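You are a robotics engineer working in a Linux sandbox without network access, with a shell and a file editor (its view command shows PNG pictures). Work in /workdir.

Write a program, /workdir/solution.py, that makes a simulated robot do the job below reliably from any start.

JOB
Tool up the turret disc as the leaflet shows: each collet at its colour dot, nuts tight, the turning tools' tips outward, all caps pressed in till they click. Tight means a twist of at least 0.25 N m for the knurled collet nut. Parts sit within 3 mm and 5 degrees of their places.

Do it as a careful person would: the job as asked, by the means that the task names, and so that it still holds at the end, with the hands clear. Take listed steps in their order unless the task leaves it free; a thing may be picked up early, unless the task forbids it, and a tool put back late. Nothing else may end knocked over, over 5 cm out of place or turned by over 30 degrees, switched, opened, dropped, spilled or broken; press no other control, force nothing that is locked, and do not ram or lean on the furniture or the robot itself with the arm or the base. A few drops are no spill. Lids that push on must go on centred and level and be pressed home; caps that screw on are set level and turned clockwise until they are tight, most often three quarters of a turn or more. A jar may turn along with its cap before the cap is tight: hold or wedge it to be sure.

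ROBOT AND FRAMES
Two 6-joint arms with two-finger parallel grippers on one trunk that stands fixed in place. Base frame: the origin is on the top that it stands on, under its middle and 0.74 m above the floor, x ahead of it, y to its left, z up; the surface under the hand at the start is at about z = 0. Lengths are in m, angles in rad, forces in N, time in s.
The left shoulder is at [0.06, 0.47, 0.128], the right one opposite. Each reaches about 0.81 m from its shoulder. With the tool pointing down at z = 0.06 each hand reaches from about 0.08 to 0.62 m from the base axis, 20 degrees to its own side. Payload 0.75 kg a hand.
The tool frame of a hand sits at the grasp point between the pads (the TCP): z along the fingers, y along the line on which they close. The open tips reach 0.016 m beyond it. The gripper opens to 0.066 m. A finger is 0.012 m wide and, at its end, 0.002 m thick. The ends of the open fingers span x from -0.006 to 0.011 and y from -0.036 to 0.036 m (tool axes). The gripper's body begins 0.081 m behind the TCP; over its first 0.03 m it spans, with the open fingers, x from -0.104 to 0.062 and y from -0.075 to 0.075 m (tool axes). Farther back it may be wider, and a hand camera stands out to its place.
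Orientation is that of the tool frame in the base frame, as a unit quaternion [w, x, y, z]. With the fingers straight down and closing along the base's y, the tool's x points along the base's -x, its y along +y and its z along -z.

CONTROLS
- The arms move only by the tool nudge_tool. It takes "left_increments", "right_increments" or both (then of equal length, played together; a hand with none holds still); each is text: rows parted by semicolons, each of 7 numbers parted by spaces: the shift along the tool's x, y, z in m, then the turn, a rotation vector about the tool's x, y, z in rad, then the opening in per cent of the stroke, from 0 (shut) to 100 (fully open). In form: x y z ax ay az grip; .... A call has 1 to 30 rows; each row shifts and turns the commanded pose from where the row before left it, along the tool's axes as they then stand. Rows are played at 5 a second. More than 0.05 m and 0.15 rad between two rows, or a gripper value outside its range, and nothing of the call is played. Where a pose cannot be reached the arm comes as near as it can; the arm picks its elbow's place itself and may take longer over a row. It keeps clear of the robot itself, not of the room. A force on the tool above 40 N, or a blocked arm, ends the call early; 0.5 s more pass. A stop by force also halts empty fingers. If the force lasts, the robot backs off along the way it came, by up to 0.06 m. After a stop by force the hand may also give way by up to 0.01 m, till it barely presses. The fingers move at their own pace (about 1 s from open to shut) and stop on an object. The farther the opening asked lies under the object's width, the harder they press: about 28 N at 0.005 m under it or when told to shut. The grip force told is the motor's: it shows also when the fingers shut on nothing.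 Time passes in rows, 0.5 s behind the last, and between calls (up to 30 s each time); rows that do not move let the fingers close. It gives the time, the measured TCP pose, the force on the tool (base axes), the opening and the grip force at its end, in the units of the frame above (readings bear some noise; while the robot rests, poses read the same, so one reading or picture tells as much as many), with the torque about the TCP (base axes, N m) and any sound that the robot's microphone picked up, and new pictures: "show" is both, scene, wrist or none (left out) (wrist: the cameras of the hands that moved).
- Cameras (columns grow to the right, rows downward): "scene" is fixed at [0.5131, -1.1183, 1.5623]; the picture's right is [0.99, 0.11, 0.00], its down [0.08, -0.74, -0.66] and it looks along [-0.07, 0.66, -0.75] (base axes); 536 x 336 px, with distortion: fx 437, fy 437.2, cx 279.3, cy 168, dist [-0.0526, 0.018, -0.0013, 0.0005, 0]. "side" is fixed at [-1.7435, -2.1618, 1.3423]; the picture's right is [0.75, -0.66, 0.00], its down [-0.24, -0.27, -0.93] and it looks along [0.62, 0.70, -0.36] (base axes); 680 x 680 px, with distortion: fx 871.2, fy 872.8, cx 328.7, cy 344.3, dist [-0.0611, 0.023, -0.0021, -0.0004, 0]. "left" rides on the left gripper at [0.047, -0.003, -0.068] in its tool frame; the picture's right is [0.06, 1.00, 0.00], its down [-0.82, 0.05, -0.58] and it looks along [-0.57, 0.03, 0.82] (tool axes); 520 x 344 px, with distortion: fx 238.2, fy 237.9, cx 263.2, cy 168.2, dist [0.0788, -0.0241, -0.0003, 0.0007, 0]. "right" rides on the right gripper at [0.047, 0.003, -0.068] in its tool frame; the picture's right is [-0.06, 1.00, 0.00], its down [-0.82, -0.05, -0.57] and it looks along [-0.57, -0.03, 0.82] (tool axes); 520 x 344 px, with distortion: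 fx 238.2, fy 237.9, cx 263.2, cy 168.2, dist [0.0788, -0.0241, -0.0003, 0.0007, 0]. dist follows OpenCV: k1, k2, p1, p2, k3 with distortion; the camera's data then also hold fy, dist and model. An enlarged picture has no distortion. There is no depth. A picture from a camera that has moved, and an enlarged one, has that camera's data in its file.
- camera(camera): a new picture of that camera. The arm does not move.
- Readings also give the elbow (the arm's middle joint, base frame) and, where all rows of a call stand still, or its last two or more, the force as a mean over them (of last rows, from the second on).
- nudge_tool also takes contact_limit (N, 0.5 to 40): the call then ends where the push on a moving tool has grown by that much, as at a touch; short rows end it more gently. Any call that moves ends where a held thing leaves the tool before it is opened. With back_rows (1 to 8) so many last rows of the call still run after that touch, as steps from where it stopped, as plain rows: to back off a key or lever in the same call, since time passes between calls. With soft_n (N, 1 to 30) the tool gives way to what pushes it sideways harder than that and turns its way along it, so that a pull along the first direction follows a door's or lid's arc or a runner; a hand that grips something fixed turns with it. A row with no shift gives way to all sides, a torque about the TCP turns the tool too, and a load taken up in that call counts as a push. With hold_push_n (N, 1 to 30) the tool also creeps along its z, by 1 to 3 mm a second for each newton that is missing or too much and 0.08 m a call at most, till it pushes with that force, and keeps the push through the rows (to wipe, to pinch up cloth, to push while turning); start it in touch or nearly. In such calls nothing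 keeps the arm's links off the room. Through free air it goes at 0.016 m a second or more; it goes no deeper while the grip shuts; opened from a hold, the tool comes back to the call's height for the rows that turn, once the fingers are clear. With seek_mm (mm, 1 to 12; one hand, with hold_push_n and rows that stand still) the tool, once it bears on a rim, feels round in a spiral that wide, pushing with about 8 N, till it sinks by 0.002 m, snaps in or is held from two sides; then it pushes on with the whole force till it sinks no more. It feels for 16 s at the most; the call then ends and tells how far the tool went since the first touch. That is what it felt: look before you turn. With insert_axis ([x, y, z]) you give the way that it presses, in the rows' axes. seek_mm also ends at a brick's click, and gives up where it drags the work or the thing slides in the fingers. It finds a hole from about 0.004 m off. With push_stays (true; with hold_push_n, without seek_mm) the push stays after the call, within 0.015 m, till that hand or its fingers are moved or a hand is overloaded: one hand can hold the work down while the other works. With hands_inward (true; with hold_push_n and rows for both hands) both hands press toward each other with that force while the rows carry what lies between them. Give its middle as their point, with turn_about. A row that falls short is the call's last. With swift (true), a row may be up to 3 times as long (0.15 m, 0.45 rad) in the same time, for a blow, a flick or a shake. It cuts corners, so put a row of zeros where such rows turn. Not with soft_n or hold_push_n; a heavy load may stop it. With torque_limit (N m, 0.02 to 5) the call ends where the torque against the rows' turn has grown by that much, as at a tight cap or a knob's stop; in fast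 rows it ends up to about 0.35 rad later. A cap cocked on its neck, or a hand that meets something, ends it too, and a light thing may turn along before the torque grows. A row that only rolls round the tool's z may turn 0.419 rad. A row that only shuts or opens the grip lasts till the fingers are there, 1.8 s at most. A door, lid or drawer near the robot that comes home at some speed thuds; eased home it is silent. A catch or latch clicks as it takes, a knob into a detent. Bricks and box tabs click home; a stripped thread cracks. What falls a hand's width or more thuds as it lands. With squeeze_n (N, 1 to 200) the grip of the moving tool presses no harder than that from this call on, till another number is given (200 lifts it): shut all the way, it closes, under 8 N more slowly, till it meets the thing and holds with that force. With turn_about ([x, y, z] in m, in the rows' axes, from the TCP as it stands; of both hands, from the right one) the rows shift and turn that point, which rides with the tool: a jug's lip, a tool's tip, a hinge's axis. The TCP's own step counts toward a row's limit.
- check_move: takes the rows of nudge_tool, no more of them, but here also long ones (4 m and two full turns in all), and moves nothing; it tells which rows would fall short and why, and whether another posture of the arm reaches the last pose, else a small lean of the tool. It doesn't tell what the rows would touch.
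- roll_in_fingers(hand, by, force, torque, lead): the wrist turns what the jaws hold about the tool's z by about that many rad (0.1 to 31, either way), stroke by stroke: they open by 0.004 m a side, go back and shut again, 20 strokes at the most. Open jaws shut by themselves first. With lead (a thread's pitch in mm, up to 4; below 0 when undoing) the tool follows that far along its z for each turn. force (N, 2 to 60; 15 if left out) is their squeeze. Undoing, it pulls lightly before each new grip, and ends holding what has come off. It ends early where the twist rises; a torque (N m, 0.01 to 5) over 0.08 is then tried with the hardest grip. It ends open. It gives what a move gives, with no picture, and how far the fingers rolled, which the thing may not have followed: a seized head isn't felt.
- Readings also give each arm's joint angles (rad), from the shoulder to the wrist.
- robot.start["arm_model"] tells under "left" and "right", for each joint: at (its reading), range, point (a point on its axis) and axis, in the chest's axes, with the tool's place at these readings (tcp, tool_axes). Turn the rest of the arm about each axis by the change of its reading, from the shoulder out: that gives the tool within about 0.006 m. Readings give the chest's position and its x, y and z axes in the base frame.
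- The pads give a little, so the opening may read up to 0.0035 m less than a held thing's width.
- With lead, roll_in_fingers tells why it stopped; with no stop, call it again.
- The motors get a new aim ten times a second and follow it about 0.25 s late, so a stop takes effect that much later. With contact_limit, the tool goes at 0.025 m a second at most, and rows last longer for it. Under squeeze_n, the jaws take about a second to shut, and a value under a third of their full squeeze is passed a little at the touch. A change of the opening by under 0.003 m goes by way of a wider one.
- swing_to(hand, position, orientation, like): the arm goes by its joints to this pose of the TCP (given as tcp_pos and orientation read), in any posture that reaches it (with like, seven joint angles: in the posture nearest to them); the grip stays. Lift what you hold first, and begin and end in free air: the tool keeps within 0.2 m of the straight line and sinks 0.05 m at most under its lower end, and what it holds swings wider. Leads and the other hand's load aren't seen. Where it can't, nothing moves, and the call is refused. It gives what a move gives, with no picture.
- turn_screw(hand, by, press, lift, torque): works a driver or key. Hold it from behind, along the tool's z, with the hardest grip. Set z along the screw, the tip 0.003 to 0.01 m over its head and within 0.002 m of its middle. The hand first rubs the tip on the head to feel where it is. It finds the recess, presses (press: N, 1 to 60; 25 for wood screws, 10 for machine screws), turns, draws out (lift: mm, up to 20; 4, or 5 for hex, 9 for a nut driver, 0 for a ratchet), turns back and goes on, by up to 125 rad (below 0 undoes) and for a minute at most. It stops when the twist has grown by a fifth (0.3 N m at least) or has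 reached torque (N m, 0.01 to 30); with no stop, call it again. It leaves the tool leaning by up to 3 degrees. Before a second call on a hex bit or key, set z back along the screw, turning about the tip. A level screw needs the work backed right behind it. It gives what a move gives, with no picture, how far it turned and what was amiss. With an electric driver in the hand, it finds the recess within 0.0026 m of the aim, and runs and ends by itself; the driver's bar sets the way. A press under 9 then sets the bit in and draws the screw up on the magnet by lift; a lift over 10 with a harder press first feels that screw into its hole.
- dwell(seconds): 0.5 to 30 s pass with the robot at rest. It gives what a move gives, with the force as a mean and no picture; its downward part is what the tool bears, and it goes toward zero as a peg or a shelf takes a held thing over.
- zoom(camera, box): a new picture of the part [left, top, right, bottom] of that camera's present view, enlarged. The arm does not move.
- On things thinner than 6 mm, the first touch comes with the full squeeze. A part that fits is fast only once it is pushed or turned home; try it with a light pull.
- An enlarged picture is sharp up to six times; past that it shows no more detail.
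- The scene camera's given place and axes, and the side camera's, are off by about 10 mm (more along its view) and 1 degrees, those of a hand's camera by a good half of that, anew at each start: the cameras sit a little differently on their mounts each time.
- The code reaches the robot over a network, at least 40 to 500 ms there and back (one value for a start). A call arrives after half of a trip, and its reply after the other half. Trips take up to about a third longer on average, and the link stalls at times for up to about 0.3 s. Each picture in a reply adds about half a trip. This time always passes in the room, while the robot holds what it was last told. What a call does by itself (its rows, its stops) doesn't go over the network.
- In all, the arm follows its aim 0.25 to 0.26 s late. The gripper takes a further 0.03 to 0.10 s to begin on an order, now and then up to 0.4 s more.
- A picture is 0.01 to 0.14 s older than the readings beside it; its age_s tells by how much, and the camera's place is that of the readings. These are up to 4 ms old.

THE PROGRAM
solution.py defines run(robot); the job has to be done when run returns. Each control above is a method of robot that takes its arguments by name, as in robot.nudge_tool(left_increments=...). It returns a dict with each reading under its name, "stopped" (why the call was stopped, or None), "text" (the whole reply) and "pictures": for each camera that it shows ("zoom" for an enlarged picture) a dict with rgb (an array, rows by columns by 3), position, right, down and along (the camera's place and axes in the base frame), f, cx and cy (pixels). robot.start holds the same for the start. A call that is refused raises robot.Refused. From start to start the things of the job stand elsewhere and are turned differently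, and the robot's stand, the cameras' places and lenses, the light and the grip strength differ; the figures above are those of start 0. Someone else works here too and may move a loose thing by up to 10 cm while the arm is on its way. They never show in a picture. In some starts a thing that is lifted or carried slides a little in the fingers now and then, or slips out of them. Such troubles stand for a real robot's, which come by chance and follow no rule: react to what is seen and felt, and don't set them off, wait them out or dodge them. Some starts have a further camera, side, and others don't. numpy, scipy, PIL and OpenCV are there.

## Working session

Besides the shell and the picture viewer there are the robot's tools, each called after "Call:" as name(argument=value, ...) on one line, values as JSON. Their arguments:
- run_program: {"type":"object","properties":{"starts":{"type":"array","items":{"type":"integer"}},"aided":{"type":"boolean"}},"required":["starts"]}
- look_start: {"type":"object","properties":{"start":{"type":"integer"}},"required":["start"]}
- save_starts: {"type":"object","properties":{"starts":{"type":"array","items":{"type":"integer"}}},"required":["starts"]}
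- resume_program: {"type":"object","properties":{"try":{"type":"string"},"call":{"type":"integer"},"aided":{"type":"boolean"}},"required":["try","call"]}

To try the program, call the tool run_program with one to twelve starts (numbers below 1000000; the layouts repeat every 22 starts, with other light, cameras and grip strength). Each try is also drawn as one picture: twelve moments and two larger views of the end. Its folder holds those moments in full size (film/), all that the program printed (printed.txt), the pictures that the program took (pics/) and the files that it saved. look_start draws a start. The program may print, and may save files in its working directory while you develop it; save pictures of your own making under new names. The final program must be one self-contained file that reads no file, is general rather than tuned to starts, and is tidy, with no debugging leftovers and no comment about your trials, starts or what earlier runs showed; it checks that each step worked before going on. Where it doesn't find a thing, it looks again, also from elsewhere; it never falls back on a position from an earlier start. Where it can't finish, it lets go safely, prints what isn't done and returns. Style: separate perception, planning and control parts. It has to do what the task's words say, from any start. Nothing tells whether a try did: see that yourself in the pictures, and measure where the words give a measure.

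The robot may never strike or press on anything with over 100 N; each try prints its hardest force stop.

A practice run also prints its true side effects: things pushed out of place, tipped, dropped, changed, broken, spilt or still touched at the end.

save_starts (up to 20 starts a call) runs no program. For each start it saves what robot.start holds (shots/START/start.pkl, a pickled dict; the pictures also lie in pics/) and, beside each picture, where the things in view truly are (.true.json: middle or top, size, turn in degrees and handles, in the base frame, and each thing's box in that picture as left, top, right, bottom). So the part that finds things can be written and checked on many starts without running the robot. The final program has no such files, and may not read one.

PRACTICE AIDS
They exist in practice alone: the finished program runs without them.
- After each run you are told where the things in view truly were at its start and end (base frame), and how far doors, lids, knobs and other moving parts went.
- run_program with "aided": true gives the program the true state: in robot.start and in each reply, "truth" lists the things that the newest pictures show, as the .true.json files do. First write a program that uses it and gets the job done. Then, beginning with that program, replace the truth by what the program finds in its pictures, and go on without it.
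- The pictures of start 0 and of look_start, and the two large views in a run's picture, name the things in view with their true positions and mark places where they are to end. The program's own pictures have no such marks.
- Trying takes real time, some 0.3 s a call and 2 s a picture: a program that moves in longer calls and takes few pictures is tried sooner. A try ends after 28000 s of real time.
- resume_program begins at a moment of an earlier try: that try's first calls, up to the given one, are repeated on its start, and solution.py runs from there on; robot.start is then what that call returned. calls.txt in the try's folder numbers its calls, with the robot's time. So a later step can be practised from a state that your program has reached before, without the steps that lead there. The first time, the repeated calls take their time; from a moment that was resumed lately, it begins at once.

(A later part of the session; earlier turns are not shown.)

```bash
cd /workdir; cat src/q_scout.py src/r_handling.py src/t_job.py src/o_strokes.py
```

```text
# =============================================================================
# Control: looking about
# =============================================================================

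class Scout:
    """Takes the hands' cameras round the table and keeps the world up to date."""

    def __init__(self, crew):
        self.crew, self.world = crew, crew.world
        self.eyes = []   # where the present search has looked from

    def tour(self, arm, places, stops, *apart_from):
        """Bring an arm to one good viewpoint after another; yields its lookout at each."""
        lookout = Lookout(arm.lens, places, self.world.bodies(*apart_from), self.eyes)
        for _ in range(stops):
            tool = lookout.next(arm.tool)
            if tool is None:
                return
            self.crew.go(arm, tool)
            if arm.opening < arm.STROKE:
                arm.set_opening(arm.STROKE)
            yield lookout

    def share(self, spots):
        """For each empty hand, the spots that lie nearer to it than to another."""
        arms = [arm for arm in self.crew.arms if not arm.held]
        nearest = np.argmin([np.linalg.norm(spots - arm.chain.shoulder, axis=1) for arm in arms], axis=0)
        return [(arm, nearest == i) for i, arm in enumerate(arms) if (nearest == i).any()]

    def sweep(self, stops, near=None, within=None):
        """Wide views that cover the table as far as the arms reach, or a part of it."""
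        spots = self.world.grid[::8, ::8][self.world.on_table[::8, ::8]]
        spots = spots[np.linalg.norm(spots - near * (1, 1, 0), axis=1) < within] if near is not None else spots
        spots = spots + UP * (self.world.ground(spots) + 0.02)[:, None]
        views = []
        for arm, mine in self.share(spots):
            mine &= np.linalg.norm(spots - arm.chain.shoulder, axis=1) < 0.7
            if mine.any():
                for lookout in self.tour(arm, spots[mine, None], stops):
                    views.append(arm.view())
                    if lookout.wanted.max() < 0.15:
                        break
        return views

    def close_ups(self, spots, radius=0.045, *apart_from):
        """Enlarged views of each spot, from two sides at least."""
        spots, views = np.array(spots), []
        for arm, mine in self.share(spots):
            places = np.array([ring_round(spot, radius) for spot in spots[mine]])
            counts = np.zeros(len(places))
            for lookout in self.tour(arm, places, 2 + len(places), *apart_from):
                due = (lookout.seen > 0.2 * lookout.seen.max()) & (counts < 2)
                while due.any():
                    views.append(arm.zoom(places[np.argmax(due * lookout.seen)], 3.5))
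                    shown = views[-1].shows(views[-1].pixels(places.reshape(-1, 3))).reshape(len(places), -1).all(axis=1)
                    shown[np.argmax(due * lookout.seen)] = True
                    counts += shown & due
                    due &= ~shown
                lookout.wanted = (counts < 2) / (1 + 0.5 * counts)
        return views

    def calibrate(self):
        """Sweep the table, and learn the arms' errors from the disc; returns the views."""
        survey = Survey(self.world, [arm.chain for arm in self.crew.arms])
        for arm in self.crew.arms:
            arm.move([shift(z=VANTAGE_HEIGHT - arm.tool[2, 3]) @ arm.tool], straight=True)
        views = self.sweep(12)
        for arm in self.crew.arms:
            survey.learn_camera([view for view in views if view.chain is arm.chain])
        survey.find_disc(views)
        if survey.disc is None:
            views += self.sweep(20)
            survey.find_disc(views)
        if survey.disc is None:
            raise Trouble("the disc was not found")
        for arm in self.crew.arms:
            arm.lens.relocate()
            views += [arm.view() for _ in self.tour(arm, [ring_round(survey.disc.frame[:3, 3] + UP * 0.02, 0.06)], 6)]
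        if not survey.find_disc(views):
            raise Trouble("the disc was not seen by both hands")
        survey.refine(views)
        return views

    def survey(self):
        """Find everything that the job needs, and what stands in its way."""
        views = self.calibrate()
        self.world.find_table(views)
        self.take_stock(views)
        self.hunt(PARTS, 1)

    def missing(self, kinds):
        return list((Counter(kinds) - Counter(thing.kind for thing in self.world.things)).elements())

    def hunt(self, kinds, rounds):
        """Search the whole table, from new viewpoints each round, while one of these things is lacking."""
        for _ in range(rounds):
            if self.missing(kinds):
                self.take_stock(self.sweep(14))

    def look_again(self, spot):
        """Forget the loose things round a spot, and find them anew."""
        held = [arm.held for arm in self.crew.arms]
        stale = [thing for thing in self.world.things if thing.kind in (*PARTS, PLATE, RACK) and not thing.fitted
                 and thing not in held and np.linalg.norm((thing.middle - spot)[:2]) < 0.11 + thing.shape.radius]
        stale += [thing for thing in self.world.things if self.world.rack_round(thing.frame) in stale and thing not in held]
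        views = self.sweep(6, spot, 0.22)
        self.world.things = [thing for thing in self.world.things if thing not in stale]
        self.take_stock(views, spot, 0.35)

    def take_stock(self, views, near=None, within=None):
        """Find whatever the world lacks, starting from these wide views."""
        for kind in self.missing([LEAFLET, PLATE, RACK]):
            if not Search(self.world, views).find([kind])[0]:
                views += self.sweep(8)
                Search(self.world, views).find([kind])
        self.crew.lowest = TRAVEL_HEIGHT
        for rack in self.world.all_of(RACK):
            if self.missing(RACKED) and (near is None or np.linalg.norm(rack.middle - near) < within):
                close = self.close_ups(apply(rack.frame, [(0, y, 0.015) for y in (-0.07, 0, 0.07)]), 0.055)
                Search(self.world, close).find_racked(self.missing(RACKED), rack)
                views += close
        if self.missing(PARTS):
            views += self.find(self.missing(PARTS), views, near, within)
        self.eyes = self.eyes + [view.frame[:3, 3] for view in views] if self.missing(PARTS) else []

    def find(self, kinds, views, near=None, within=None):
        """Search wide views for things, and enter those that close-ups bear out; returns the close-ups."""
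        sighted, doubtful = Search(self.world, views).find(kinds, near, within)
        spots = [thing.middle for thing in sighted]
        for _, kind, frame in doubtful:
            spot = apply(frame, kind.shape.middle)
            if len(spots) < len(kinds) + 1 and all(np.linalg.norm(spot - other) > 0.03 for other in spots):
                spots.append(spot)
        close = self.close_ups(spots, 0.045, *sighted) if spots else []
        self.world.things = [thing for thing in self.world.things if thing not in sighted]
        if close:
            Search(self.world, close).find(kinds, near, within)
        return close
# =============================================================================
# Control: taking, passing on and letting go
# =============================================================================

class Handler:
    PRESENT = 0.33

    def __init__(self, crew):
        self.crew, self.world = crew, crew.world

    def pick(self, thing, hold):
        """Take a thing from where it rests and lift it clear, unless it turns out to need another grasp."""
        arm = self.crew.arm_for(hold)
        thing.frame, arm.opening = hold.frame, hold.opening
        self.crew.go(arm, hold.tool @ shift(z=-BACK_OFF))
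        self.confirm(arm, thing)
        if np.abs(apply(thing.frame, thing.shape.corners) - apply(hold.frame, thing.shape.corners)).max() > 7 * MM:
            return
        obstacles = Obstacles(self.world.bodies(thing))
        rise = next((z for z in (0.04, 0.06) if obstacles.clearance(thing.shape, shift(z=z) @ thing.frame) > 4 * MM), 0.08)
        self.grab(arm, thing, hold.grasp)
        self.take_up(arm, thing, hold.grasp)
        if not arm.glide(shift(z=rise) @ arm.tool, UP, 0.014, 0.025):
            raise Trouble(f"the {thing.kind.name} does not come up")

    def confirm(self, arm, thing):
        view = arm.zoom(apply(thing.frame, thing.shape.middle + 1.3 * (thing.shape.corners - thing.shape.middle)), 4)
        score, frame = sight_resting(self.world, view, thing)
        if score < self.PRESENT:
            raise Trouble(f"the {thing.kind.name} is not where it was seen", thing.middle)
        thing.frame = frame

    def grab(self, arm, thing, grasp):
        """Bring the open fingers round a thing and shut them."""
        tool = thing.frame @ grasp.frame
        near = tool @ shift(z=-0.022)
        arm.move([near], straight=True, speed=0.1)
        arm.settle(near, across=1.5 * MM, along=3 * MM, tries=3)
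        if not arm.glide(tool, tool[:3, 2], 0.008):
            raise Trouble(f"something keeps the {arm.side} hand from the {thing.kind.name}", thing.middle)
        arm.settle(tool, across=1.0 * MM, along=0.7 * MM, tries=3)
        arm.set_opening(0)
        if not -4 < arm.gap - grasp.width < 2:
            raise Trouble(f"the fingers shut to {arm.gap:.0f} mm on the {thing.kind.name}", thing.middle)

    @staticmethod
    def take_up(arm, thing, grasp):
        arm.held, arm.grasp = thing, grasp
        arm.grip = between_fingers(inverse(arm.tool) @ thing.frame, grasp)

    def check_grip(self, arm):
        """Look how the held part sits in the fingers."""
        thing = arm.held
        view = arm.zoom(apply(thing.frame, thing.shape.corners), 4)
        fit = sight_held(view, arm.tool, thing.shape, between_fingers(arm.grip, arm.grasp))
        arm.grip, thing.frame = inverse(arm.tool) @ fit.frame, fit.frame

    @staticmethod
    def let_go(arm, opening, back_off=True):
        """Open the fingers and draw the hand back."""
        arm.held = None
        arm.set_opening(opening)
        if back_off:
            tool = arm.tool
            arm.glide(tool @ shift(z=-0.03), -tool[:3, 2], 0.016, 0.02)
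            arm.move([tool @ shift(z=-BACK_OFF)], straight=True, speed=0.12)

    def draw_clear(self, arm):
        """Take a hand that is among the things, or at the other hand, out the way it came."""
        other = self.crew.other(arm)
        bodies = self.world.bodies(arm.held) + ([] if arm.held else [(hand_shape(round(other.gap)), other.tool)])
        cramped = Obstacles(bodies).clearance_along(arm.moving_bodies(), [arm.tool]) < 0.015
        if arm.held and cramped:
            arm.glide(shift(z=0.04) @ arm.tool, UP, give=0.03)
        elif not arm.held and (cramped or arm.opening == 0):
            self.let_go(arm, arm.opening or min(arm.STROKE, arm.gap + 12), cramped)

    def set_down(self, hold):
        """Put the held part on the table."""
        arm = self.crew.arm_for(hold)
        self.crew.go(arm, shift(z=0.03) @ hold.frame @ inverse(arm.grip))
        self.check_grip(arm)
        tool, thing = hold.frame @ inverse(arm.grip), arm.held
        arm.glide(shift(z=5 * MM) @ tool, -UP)
        arm.glide(shift(z=-4 * MM) @ tool, -UP, 0.005, 0.004)
        if arm.tool[2, 3] > tool[2, 3] + 5 * MM:
            raise Trouble(f"something lies where the {thing.kind.name} was to be put down", thing.middle)
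        thing.frame = shift(*(thing.frame - hold.frame)[:2, 3]) @ hold.frame
        self.let_go(arm, hold.opening)

    def hand_over(self, giving, taking):
        """Pass the held part to the other hand."""
        giver, taker = self.crew.arm_for(giving), self.crew.arm_for(taking)
        thing = giver.held
        self.crew.go(giver, giving.tool)
        giver.settle(giving.tool, across=2 * MM, along=2 * MM, tries=2)
        self.check_grip(giver)
        taker.opening = taking.opening
        self.crew.travel(taker, thing.frame @ taking.grasp.frame @ shift(z=-BACK_OFF))
        view = taker.zoom(apply(thing.frame, thing.shape.corners), 4)
        thing.frame = sight_offered(view, thing, giver.moving_bodies()[0][0], giver.tool).frame
        self.grab(taker, thing, taking.grasp)
        self.take_up(taker, thing, taking.grasp)
        self.let_go(giver, giving.opening)
        self.crew.park(giver)
# =============================================================================
# The job
# =============================================================================

class Job:
    ATTEMPTS = 16

    def __init__(self, crew):
        self.crew, self.world = crew, crew.world
        self.chains = [arm.chain for arm in crew.arms]
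        self.scout, self.handler = Scout(crew), Handler(crew)
        self.holds = []   # what the hands are trying just now

    def router(self, step, thing):
        return Router(self.world, self.chains, step, thing, self.world.all_of(DISC)[0].frame @ step.place)

    def loose(self, kind):
        return [thing for thing in self.world.all_of(kind) if not thing.fitted]

    def fetch(self, step):
        """Pick up the part that can best be brought to the step's seat."""
        if not self.loose(step.kind):
            self.scout.hunt([step.kind] * (len(self.world.all_of(step.kind)) + 1), 4)
        routers = [self.router(step, thing) for thing in self.loose(step.kind)]
        if not routers:
            raise GiveUp(f"no {step.kind.name} was found")
        route, router = min(((router.direct(router.picks), router) for router in routers), key=lambda pair: pair[0].cost)
        for other in routers:
            better = other.indirect(other.picks, route)
            if better is not route:
                route, router = better, other
        if route.cost == np.inf:
            route, router = min(((router.aside(router.picks), router) for router in routers), key=lambda pair: pair[0].cost)
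        if route.cost == np.inf:
            raise Trouble(f"no hand can get at the {step.kind.name}", router.thing.middle)
        self.holds = [route.start]
        self.handler.pick(router.thing, route.start)

    def carry_on(self, fitter, arm):
        """Take the held part one leg further."""
        router = self.router(fitter.step, arm.held)
        sources = [InHand(arm.chain, arm.held.kind, arm.grasp._replace(frame=inverse(arm.grip)))]
        route = router.indirect(sources, router.direct(sources))
        if route.cost == np.inf:
            route = router.aside(sources)
        self.holds = [hold for hold in (route.end, route.taker) if hold.chain]
        if route.way == "seat":
            fitter.insert(route.end)
        elif route.way == "table":
            self.handler.set_down(route.end)
        elif route.way == "air":
            self.handler.hand_over(route.end, route.taker)
        else:
            raise Trouble(f"there is no way on for the {arm.held.kind.name}")

    def advance(self, step):
        """Do the next piece of a step's work; returns whether the step is done."""
        fitter = Fitter(self.crew, self.scout, self.handler, step)
        thing, arm = fitter.fitted(step.kind), next((arm for arm in self.crew.arms if arm.held), None)
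        self.holds = []
        if thing and step.kind is NUT:
            fitter.tighten(thing)
        elif arm:
            self.carry_on(fitter, arm)
        elif not thing:
            self.fetch(step)
        return thing is not None

    def recover(self, trouble):
        """Draw the hands clear, and look again where things may have changed."""
        self.world.setbacks += [hold.tool for hold in self.holds]
        self.holds = []
        for arm in sorted(self.crew.arms, key=lambda arm: arm.held is not None):
            self.handler.draw_clear(arm)
        if trouble.spot is not None:
            self.scout.look_again(trouble.spot)

    def do(self, step):
        self.world.setbacks, pending = [], None
        for _ in range(self.ATTEMPTS):
            try:
                if pending:
                    self.recover(pending)
                pending = None
                if self.advance(step):
                    return
            except Trouble as trouble:
                print(f"{step}: {trouble}")
                pending = trouble
        raise GiveUp(f"{step} could not be fitted")
# =============================================================================
# Planning: turning a nut
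# =============================================================================

STROKE_STEP = 15 * DEG


def plan_stroke(chains, obstacles, frame):
    """The best chain, and its run of tool poses clockwise round a seated nut; (None, None) if no hand gets at it."""
    best = (np.inf, None, None)
    for pitch, chain in itertools.product(sorted(range(-35, 36, 5), key=abs), chains):
        if 0.08 * abs(pitch) > best[0]:
            break
        grasp = pitched(17 * MM, 0, pitch * DEG, 7 * MM) @ shift(2 * MM)
        tools = np.array([frame @ turn(UP, -k * STROKE_STEP) @ grasp for k in range(24)])
        costs = np.maximum(chain.strain(tools), chain.strain(tools @ shift(z=-BACK_OFF * 0.7)))
        for k in np.flatnonzero(np.isfinite(costs)):
            room = obstacles.clearance_along(hand_at(NUT_OPENING), way_in(tools[k]))
            costs[k] += 1.5 * ramp(room, 8 * MM, 2 * MM) if room > 2 * MM else np.inf
        joints = chain.joints_for(tools)
        for first, count in itertools.product(range(24), range(3, 16)):
            run = np.arange(first, first + count) % 24
            cost = 0.08 * abs(pitch) + costs[run].max() + 12 / (count - 1)
            if cost < best[0] and np.abs(np.diff(joints[run], axis=0)).max() < 0.45:
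                best = (cost, chain, tools[run])
    return best[1:]
```

```bash
cd /workdir; cat src/k_clearance.py src/l_grasps.py src/g_world.py
```

```text
# =============================================================================
# Planning: clearance and paths
# =============================================================================

ROOMY = 0.03
TRAVEL_HEIGHT = 0.095


class Obstacles:
    """The table, the given (shape, pose) bodies, and tool poses that have not worked."""

    def __init__(self, bodies, table=True, setbacks=()):
        self.table, self.setbacks = table, setbacks
        self.bodies = [(shape, inverse(frame), apply(frame, shape.skin)) for shape, frame in bodies]
        self.centres = np.array([apply(frame, shape.middle) for shape, frame in bodies]).reshape(-1, 3)
        self.radii = np.array([shape.radius for shape, _ in bodies])

    def clearance(self, shape, frame):
        """The smallest gap between a shape and the obstacles, counted up to ROOMY."""
        corners, back = apply(frame, shape.corners), inverse(frame)
        gap = min(ROOMY, corners[:, 2].min()) if self.table else ROOMY
        bounds = shape.distance_to(apply(back, self.centres)) - self.radii
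        for i in np.argsort(bounds):
            if bounds[i] > gap or gap < -ROOMY / 10:
                break
            other, into, skin = self.bodies[i]
            local = apply(back, skin)
            local = local[((local > shape.bounds[0] - gap) & (local < shape.bounds[1] + gap)).all(axis=1)]
            gap = min(gap, other.distance_to(apply(into, corners)).min(), shape.distance_to(local).min(initial=gap))
        return gap

    def wariness(self, tools):
        """A cost for each tool pose that is like one that has not worked."""
        costs = np.zeros(len(tools))
        for failed in self.setbacks:
            local = inverse(failed) @ tools
            costs += 2 * ((np.linalg.norm(local[:, :3, 3], axis=1) < 0.02) & (local[:, 2, 2] > 0.95) & (local[:, 1, 1] > 0.8))
        return costs

    def clearance_along(self, moving, tools):
        """The smallest gap over some tool poses; moving lists (shape, pose in the tool)."""
        gap = ROOMY
        for tool in tools:
            for shape, frame in moving:
                gap = min(gap, self.clearance(shape, tool @ frame))
            if gap < 0:
                break
        return gap


def line(start, end, step=0.012):
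    count = int(np.linalg.norm(end[:3, 3] - start[:3, 3]) / step) + 2
    return [blend(start, end, share) for share in np.linspace(0, 1, count)]


def arc(chain, start, end, step=0.06):
    """Tool poses on the way that the joints take from one pose to another."""
    a, b = chain.joints_for(start), chain.joints_for(end)
    count = int((np.abs(b - a) * (1, 1, 0.8, 0.5, 0.5, 0.3)).max() / step) + 2
    return [chain.links(q)[2] for q in np.linspace(a, b, count)]


def raised(chain, tool, height):
    """The pose lifted, and drawn in toward the shoulder as far as the arm's length needs."""
    tool = shift(z=height) @ tool
    inward = unit((chain.shoulder - tool[:3, 3]) * (1, 1, 0))
    for _ in range(20):
        if chain.stretch(tool) > 0.97:
            tool = shift(*inward * 0.01) @ tool
    return tool


def plan_path(chain, obstacles, moving, start, end, lowest):
    """Waypoints, joined by joint moves, that lead from start to end with room to spare; or None.

    All but short ways keep the hand and its load above the given height.
    """
    need = np.array([min(0.018, obstacles.clearance_along(moving, [tool])) for tool in (start, end)])
    need -= 0.2 * np.abs(need) + MM

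    def is_clear(a, b):
        for tool in arc(chain, a, b)[1:]:
            away = np.array([np.linalg.norm(tool[:3, 3] - place[:3, 3]) for place in (start, end)])
            if obstacles.clearance_along(moving, [tool]) < min(0.018, *(need + 0.1 * away)):
                return False
        return True

    def above(tool, level):
        rise = level - min(apply(tool @ frame, shape.corners)[:, 2].min() for shape, frame in moving)
        return [raised(chain, tool, rise)] if rise > 0.01 else []

    if np.abs(chain.joints_for(start) - chain.joints_for(end)).max() < 0.2 and is_clear(start, end):
        return [end]
    for level in (lowest, 0.14, 0.19, 0.24, 0.29):
        out, back = above(start, max(level, lowest)), above(end, max(level, lowest))
        between = (start[:3, 3] + end[:3, 3]) / 2
        upright = raised(chain, pose(between * (1, 1, 0), POINTING_DOWN[:3, :3]), level + 0.1)
        for stops in (out + back, out + [upright] + back):
            if all(is_clear(p, q) for p, q in zip([start] + stops, stops + [end])):
                return stops + [end]
    return None
# =============================================================================
# Planning: grasps
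# =============================================================================

BACK_OFF = 0.07


class Grasp(NamedTuple):
    """A way to hold a part: the tool's pose in the part's frame, and the width that the fingers meet."""
    frame: np.ndarray
    width: float
    cost: float = 0.0
    family: tuple = ()   # the same for grasps that come from the same direction


class Hold(NamedTuple):
    """An arm's grasp on a part that is at a certain pose, and the opening with which it comes and goes."""
    cost: float
    chain: Chain = None
    grasp: Grasp = None
    frame: np.ndarray = None
    opening: float = 0.0

    @property
    def tool(self):
        return self.frame @ self.grasp.frame


NO_HOLD = Hold(np.inf)


def cheapest(choices):
    return min(choices, key=lambda choice: choice[0])


def pitched(height, azimuth, pitch, bite):
    """The tool, pitched from a part's axis, with its fingertips `bite` beyond a point on that axis."""
    return (shift(z=height) @ turn(UP, azimuth) @ turn(Y_AXIS, pitch) @ POINTING_DOWN
            @ shift(-PAD_X, 0, bite - TIP_Z))


@lru_cache(maxsize=None)
def grasps_of(kind):
    grasps = []
    pitches = np.union1d(np.arange(-170, 181, 10), (-25, -15, -5, 5, 15, 25))
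    for band in kind.bands:
        azimuths = range(0, 360 // (kind.symmetry or 360), 360 // (band.sides or 24))
        heights = np.linspace(band.bottom + 3, band.top - 1, min(10, int((band.top - band.bottom) / 2.5) + 1))
        for height, bite, pitch in itertools.product(heights, (2.5, 6, 10), pitches):
            sine, cosine = abs(math.sin(pitch * DEG)) + 1e-6, math.cos(pitch * DEG)
            ahead, behind = min(bite / (abs(cosine) + 1e-6), 5.5 / sine), min(16, 6.5 / sine)
            below, above = (ahead, behind) if cosine > 0 else (behind, ahead)
            low, high = max(band.bottom, height - below), min(band.top, height + above)
            if high - low < 5:
                continue
            overhang = abs((low + high) / 2 - kind.shape.middle[2] / MM) * sine
            cost = (band.cost + 2.5 * ramp(high - low, 13, 5) + 0.2 * (pitch < 0) + 0.01 * overhang
                    + sine * ramp(bite, 9, 2.5) * (0.3 if band.sides else 1.2))
            grasps += [Grasp(pitched(height * MM, azimuth * DEG, pitch * DEG, bite * MM), band.width, cost,
                             (band, azimuth, pitch)) for azimuth in azimuths]
    return grasps


def lowest_point(tools, tips_only=False):
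    """How low the hand reaches at each of these poses."""
    corners = hand_shape(40).corners
    corners = corners[corners[:, 2] > 0] if tips_only else corners[ConvexHull(corners).vertices]
    return (tools[..., 2, :3] @ corners.T).min(axis=-1) + tools[..., 2, 3]


SOUNDNESS = {}


def is_sound(kind, grasp):
    """Whether the hand keeps clear of the rest of the part."""
    key = kind, grasp.frame.tobytes()
    if key not in SOUNDNESS:
        alone = Obstacles([(kind.shape, np.eye(4))], table=False)
        SOUNDNESS[key] = alone.clearance(hand_shape(round(grasp.width) + 3), grasp.frame) > 0.9 * MM
    return SOUNDNESS[key]


def way_in(tool):
    return [tool @ shift(z=-back) for back in (0, 0.012, 0.028, 0.048, BACK_OFF)]


def hand_at(opening):
    return [(hand_shape(round(opening)), np.eye(4))]


class Options:
    """How well one arm can use each grasp on a part at each of some places.

    places[p] lists the poses, all alike to look at, that the part may have at place p. rise is how far
    it travels straight up from there or down to there; floor is the level of what it stands on or in;
    lean is the cost of a tool at 45 degrees, and blind that of a camera that looks past what lies below.
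    """

    def __init__(self, chain, obstacles, kind, grasps, places, rise=0.0, floor=0.0, lean=0.4, blind=0.0):
        self.chain, self.obstacles, self.kind, self.grasps = chain, obstacles, kind, grasps
        self.places, self.rise, self.floor = np.array(places), rise, floor
        self.own = np.array([grasp.cost for grasp in grasps])
        self.rough = self.awkwardness(self.places @ np.array([grasp.frame for grasp in grasps])[:, None, None], lean, blind)
        self.bound = self.rough.min(axis=2)
        self.known = {}

    def awkwardness(self, tools, lean, blind):
        costs = np.full(tools.shape[:-2], np.inf)
        downward = (tools[..., 2, 2] < 0.2) & (tools[..., 2, 3] > -TIP_Z)
        downward[downward] = lowest_point(tools[downward], tips_only=True) > self.floor + 1.2 * MM
        downward[downward] = lowest_point(tools[downward]) > 1.2 * MM
        tools = tools[downward]
        ends = [tools, shift(z=self.rise) @ tools, tools @ shift(z=-BACK_OFF * 0.7)]
        joints = [self.chain.joints_for(end) for end in ends]
        swings = np.max([np.abs(q - joints[0]).max(axis=-1) for q in joints], axis=0)
        costs[downward] = (np.max([self.chain.strain(end) for end in ends], axis=0) + ramp(swings, 0.45, 0.9)
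                           + lean * (np.arccos(np.clip(-tools[:, 2, 2], -1, 1)) / (45 * DEG)) ** 2
                           + blind * ramp(tools[:, 2, :3] @ self.chain.mount[:3, 2], -0.65, -0.3)
                           + self.obstacles.wariness(tools) + np.where(swings > 0.9, np.inf, 0))
        return costs

    def best(self, i, place=0):
        """The best hold with grasp i at a place; its cost leaves out the grasp's own."""
        if (i, place) not in self.known:
            grasp, hold = self.grasps[i], NO_HOLD
            for k in np.argsort(self.rough[i, place]) if is_sound(self.kind, grasp) else ():
                if self.rough[i, place, k] >= hold.cost - 0.1:
                    break
                frame = self.places[place, k]
                crowding, opening = self.crowding(frame @ grasp.frame, grasp.width)
                hold = cheapest([hold, Hold(self.rough[i, place, k] + crowding, self.chain, grasp, frame, opening)])
            self.known[i, place] = hold
        return self.known[i, place]

    def crowding(self, tool, width):
        """The cost of the hand's nearness to other things, and the opening that makes it least."""
        least = self.obstacles.clearance_along(hand_at(width), [tool])
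        if least < 1.2 * MM:
            return np.inf, 0
        rising = line(tool, shift(z=self.rise) @ tool, 0.02)[1:]
        least = min(least, self.obstacles.clearance_along(hand_at(width), rising) + 2 * MM)
        costs = []
        for narrowness, more in enumerate((16, 8)):
            opening = min(66, round(width) + more)
            room = min(least, self.obstacles.clearance_along(hand_at(opening), way_in(tool)))
            costs.append((1.5 * ramp(room, 7 * MM, MM) + 0.6 * narrowness if room > 1.2 * MM else np.inf, opening))
            if room >= least:
                break
        return min(costs)


class InHand:
    """The one option for a part that an arm already holds."""

    def __init__(self, chain, kind, grasp):
        self.chain, self.kind, self.grasps = chain, kind, [grasp._replace(cost=0.0)]
        self.own, self.bound = np.zeros(1), np.zeros((1, 1))

    def best(self, i, place=0):
        return Hold(0.0, self.chain, self.grasps[0])


def best_grasp(stages, place=0, patience=250):
    """The cost of the grasp that serves all the stages best, and its hold at each of them."""
    own = stages[0].own
    bounds = own + sum(stage.bound[:, place] for stage in stages)
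    best = (np.inf, [NO_HOLD] * len(stages))
    for count, i in enumerate(np.argsort(bounds)):
        if bounds[i] >= best[0] - 0.015 * count or (count > patience and best[0] < np.inf):
            break
        cost, holds = own[i], []
        for stage in stages:
            if cost < best[0]:
                holds.append(stage.best(i, place))
                cost += holds[-1].cost
        best = cheapest([best, (cost, holds)])
    return best


def best_place(sides, costs, patience=25):
    """The cost of the place that suits all the sides best, each with a grasp of its own, and their holds."""
    bounds = costs + sum((side.own[:, None] + side.bound).min(axis=0) for side in sides)
    best = (np.inf, [NO_HOLD] * len(sides))
    for count, place in enumerate(np.argsort(bounds)[:patience]):
        if bounds[place] >= best[0] - 0.15 * count:
            break
        results = [best_grasp([side], place) for side in sides]
        best = cheapest([best, (costs[place] + sum(cost for cost, _ in results), [holds[0] for _, holds in results])])
    return best


def shortlist(stage, allowed, count=10):
    """Good grasps from different directions that work at a stage, with its cost added to theirs."""
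    bounds = np.where(allowed, stage.own + stage.bound[:, 0], np.inf)
    tries, chosen = Counter(), {}
    for i in np.argsort(bounds):
        grasp = stage.grasps[i]
        if bounds[i] == np.inf or len(chosen) == count or sum(tries.values()) > 150:
            break
        if grasp.family not in chosen and tries[grasp.family] < 8 and is_sound(stage.kind, grasp):
            tries[grasp.family] += 1
            if stage.best(i).cost < np.inf:
                chosen[grasp.family] = grasp._replace(cost=grasp.cost + stage.best(i).cost)
    return list(chosen.values())
# =============================================================================
# Perception: what is where
# =============================================================================

class Thing:
    def __init__(self, kind, frame):
        self.kind = kind
        self.shape = kind.shape
        self.frame = frame
        self.fitted = False   # whether it is in its place on the disc

    @property
    def middle(self):
        return apply(self.frame, self.shape.middle)


class World:
    CELL = 5 * MM

    def __init__(self, chains):
        self.things = [Thing(MAST, np.eye(4))] + [Thing(ARM_BASE, shift(*chain.shoulder[:2])) for chain in chains]
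        self.grid = np.stack(np.meshgrid(np.arange(-0.2, 0.9, self.CELL), np.arange(-0.8, 0.95, self.CELL), [0.0],
                                         indexing="ij"), axis=-1)[:, :, 0]
        self.setbacks = []   # tool poses at which the present step has gone wrong
        self.on_table = (self.grid[..., 0] > -0.06) & (np.abs(self.grid[..., 1] - 0.1) < 0.7)

    def add(self, kind, frame):
        self.things.append(Thing(kind, frame))
        return self.things[-1]

    def all_of(self, kind):
        return [thing for thing in self.things if thing.kind is kind]

    def bodies(self, *apart_from):
        """(shape, pose) of the things, the large ones first."""
        things = sorted(self.things, key=lambda thing: -thing.shape.radius)
        return [(thing.shape, thing.frame) for thing in things if thing not in apart_from]

    def rack_round(self, frame):
        """The rack, if a thing at this pose stands in one of its holes."""
        for rack in self.all_of(RACK):
            if frame[2, 2] > 0.95 and rack.shape.distance_to(apply(inverse(rack.frame), [frame[:3, 3] + UP * 4 * MM])) < -2 * MM:
                return rack
        return None

    def has_room(self, shape, frame, *apart_from):
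        """Whether a shape could be at this pose without lying inside a known thing."""
        core = apply(frame, shape.middle + 0.75 * (np.vstack([shape.corners, shape.middle]) - shape.middle))
        return all(other.distance_to(apply(inverse(place), core)).min() > -2 * MM
                   for other, place in self.bodies(self.rack_round(frame), *apart_from))

    def ground(self, points):
        """The height of the level surface that a thing would rest on at each point."""
        heights = np.zeros(points.shape[:-1])
        for thing in self.things:
            if thing.kind in (DISC, PLATE, RACK, ARM_BASE):
                local = apply(inverse(thing.frame), points)[..., :2]
                for solid in thing.shape.solids:
                    walls = np.abs(solid.normals[:, 2]) < 0.5
                    inside = (local @ solid.normals[walls, :2].T < solid.offsets[walls]).all(axis=-1)
                    heights = np.where(inside, np.maximum(heights, solid.corners[:, 2].max() + thing.frame[2, 3]), heights)
        return heights

    def mosaic(self, views, maps, points):
        """The mean of the views' maps at the points, nearer views counting more; NaN marks no evidence."""
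        total, weights = np.zeros(points.shape[:2]), np.full(points.shape[:2], 1.0)
        for view, values in zip(views, maps):
            spots = apply(inverse(view.frame), points)
            values = np.where(view.blocked, np.nan, values).astype(np.float32)
            seen = cv2.remap(values, view.project(spots).astype(np.float32), None, cv2.INTER_NEAREST, borderValue=np.nan)
            weight = (np.isfinite(seen) & (spots[..., 2] > 0.03)) * (0.6 / np.linalg.norm(spots, axis=-1)) ** 4
            total += weight * np.nan_to_num(seen)
            weights += weight
        return total / weights

    def find_table(self, views):
        teal = self.mosaic(views, [view.colours["table"] for view in views], self.grid) > 0.4
        teal = cv2.morphologyEx(teal.astype(np.uint8), cv2.MORPH_OPEN, np.ones((7, 7)))
        self.on_table = cv2.fillConvexPoly(teal.copy(), cv2.convexHull(cv2.findNonZero(teal)), 1) > 0
```

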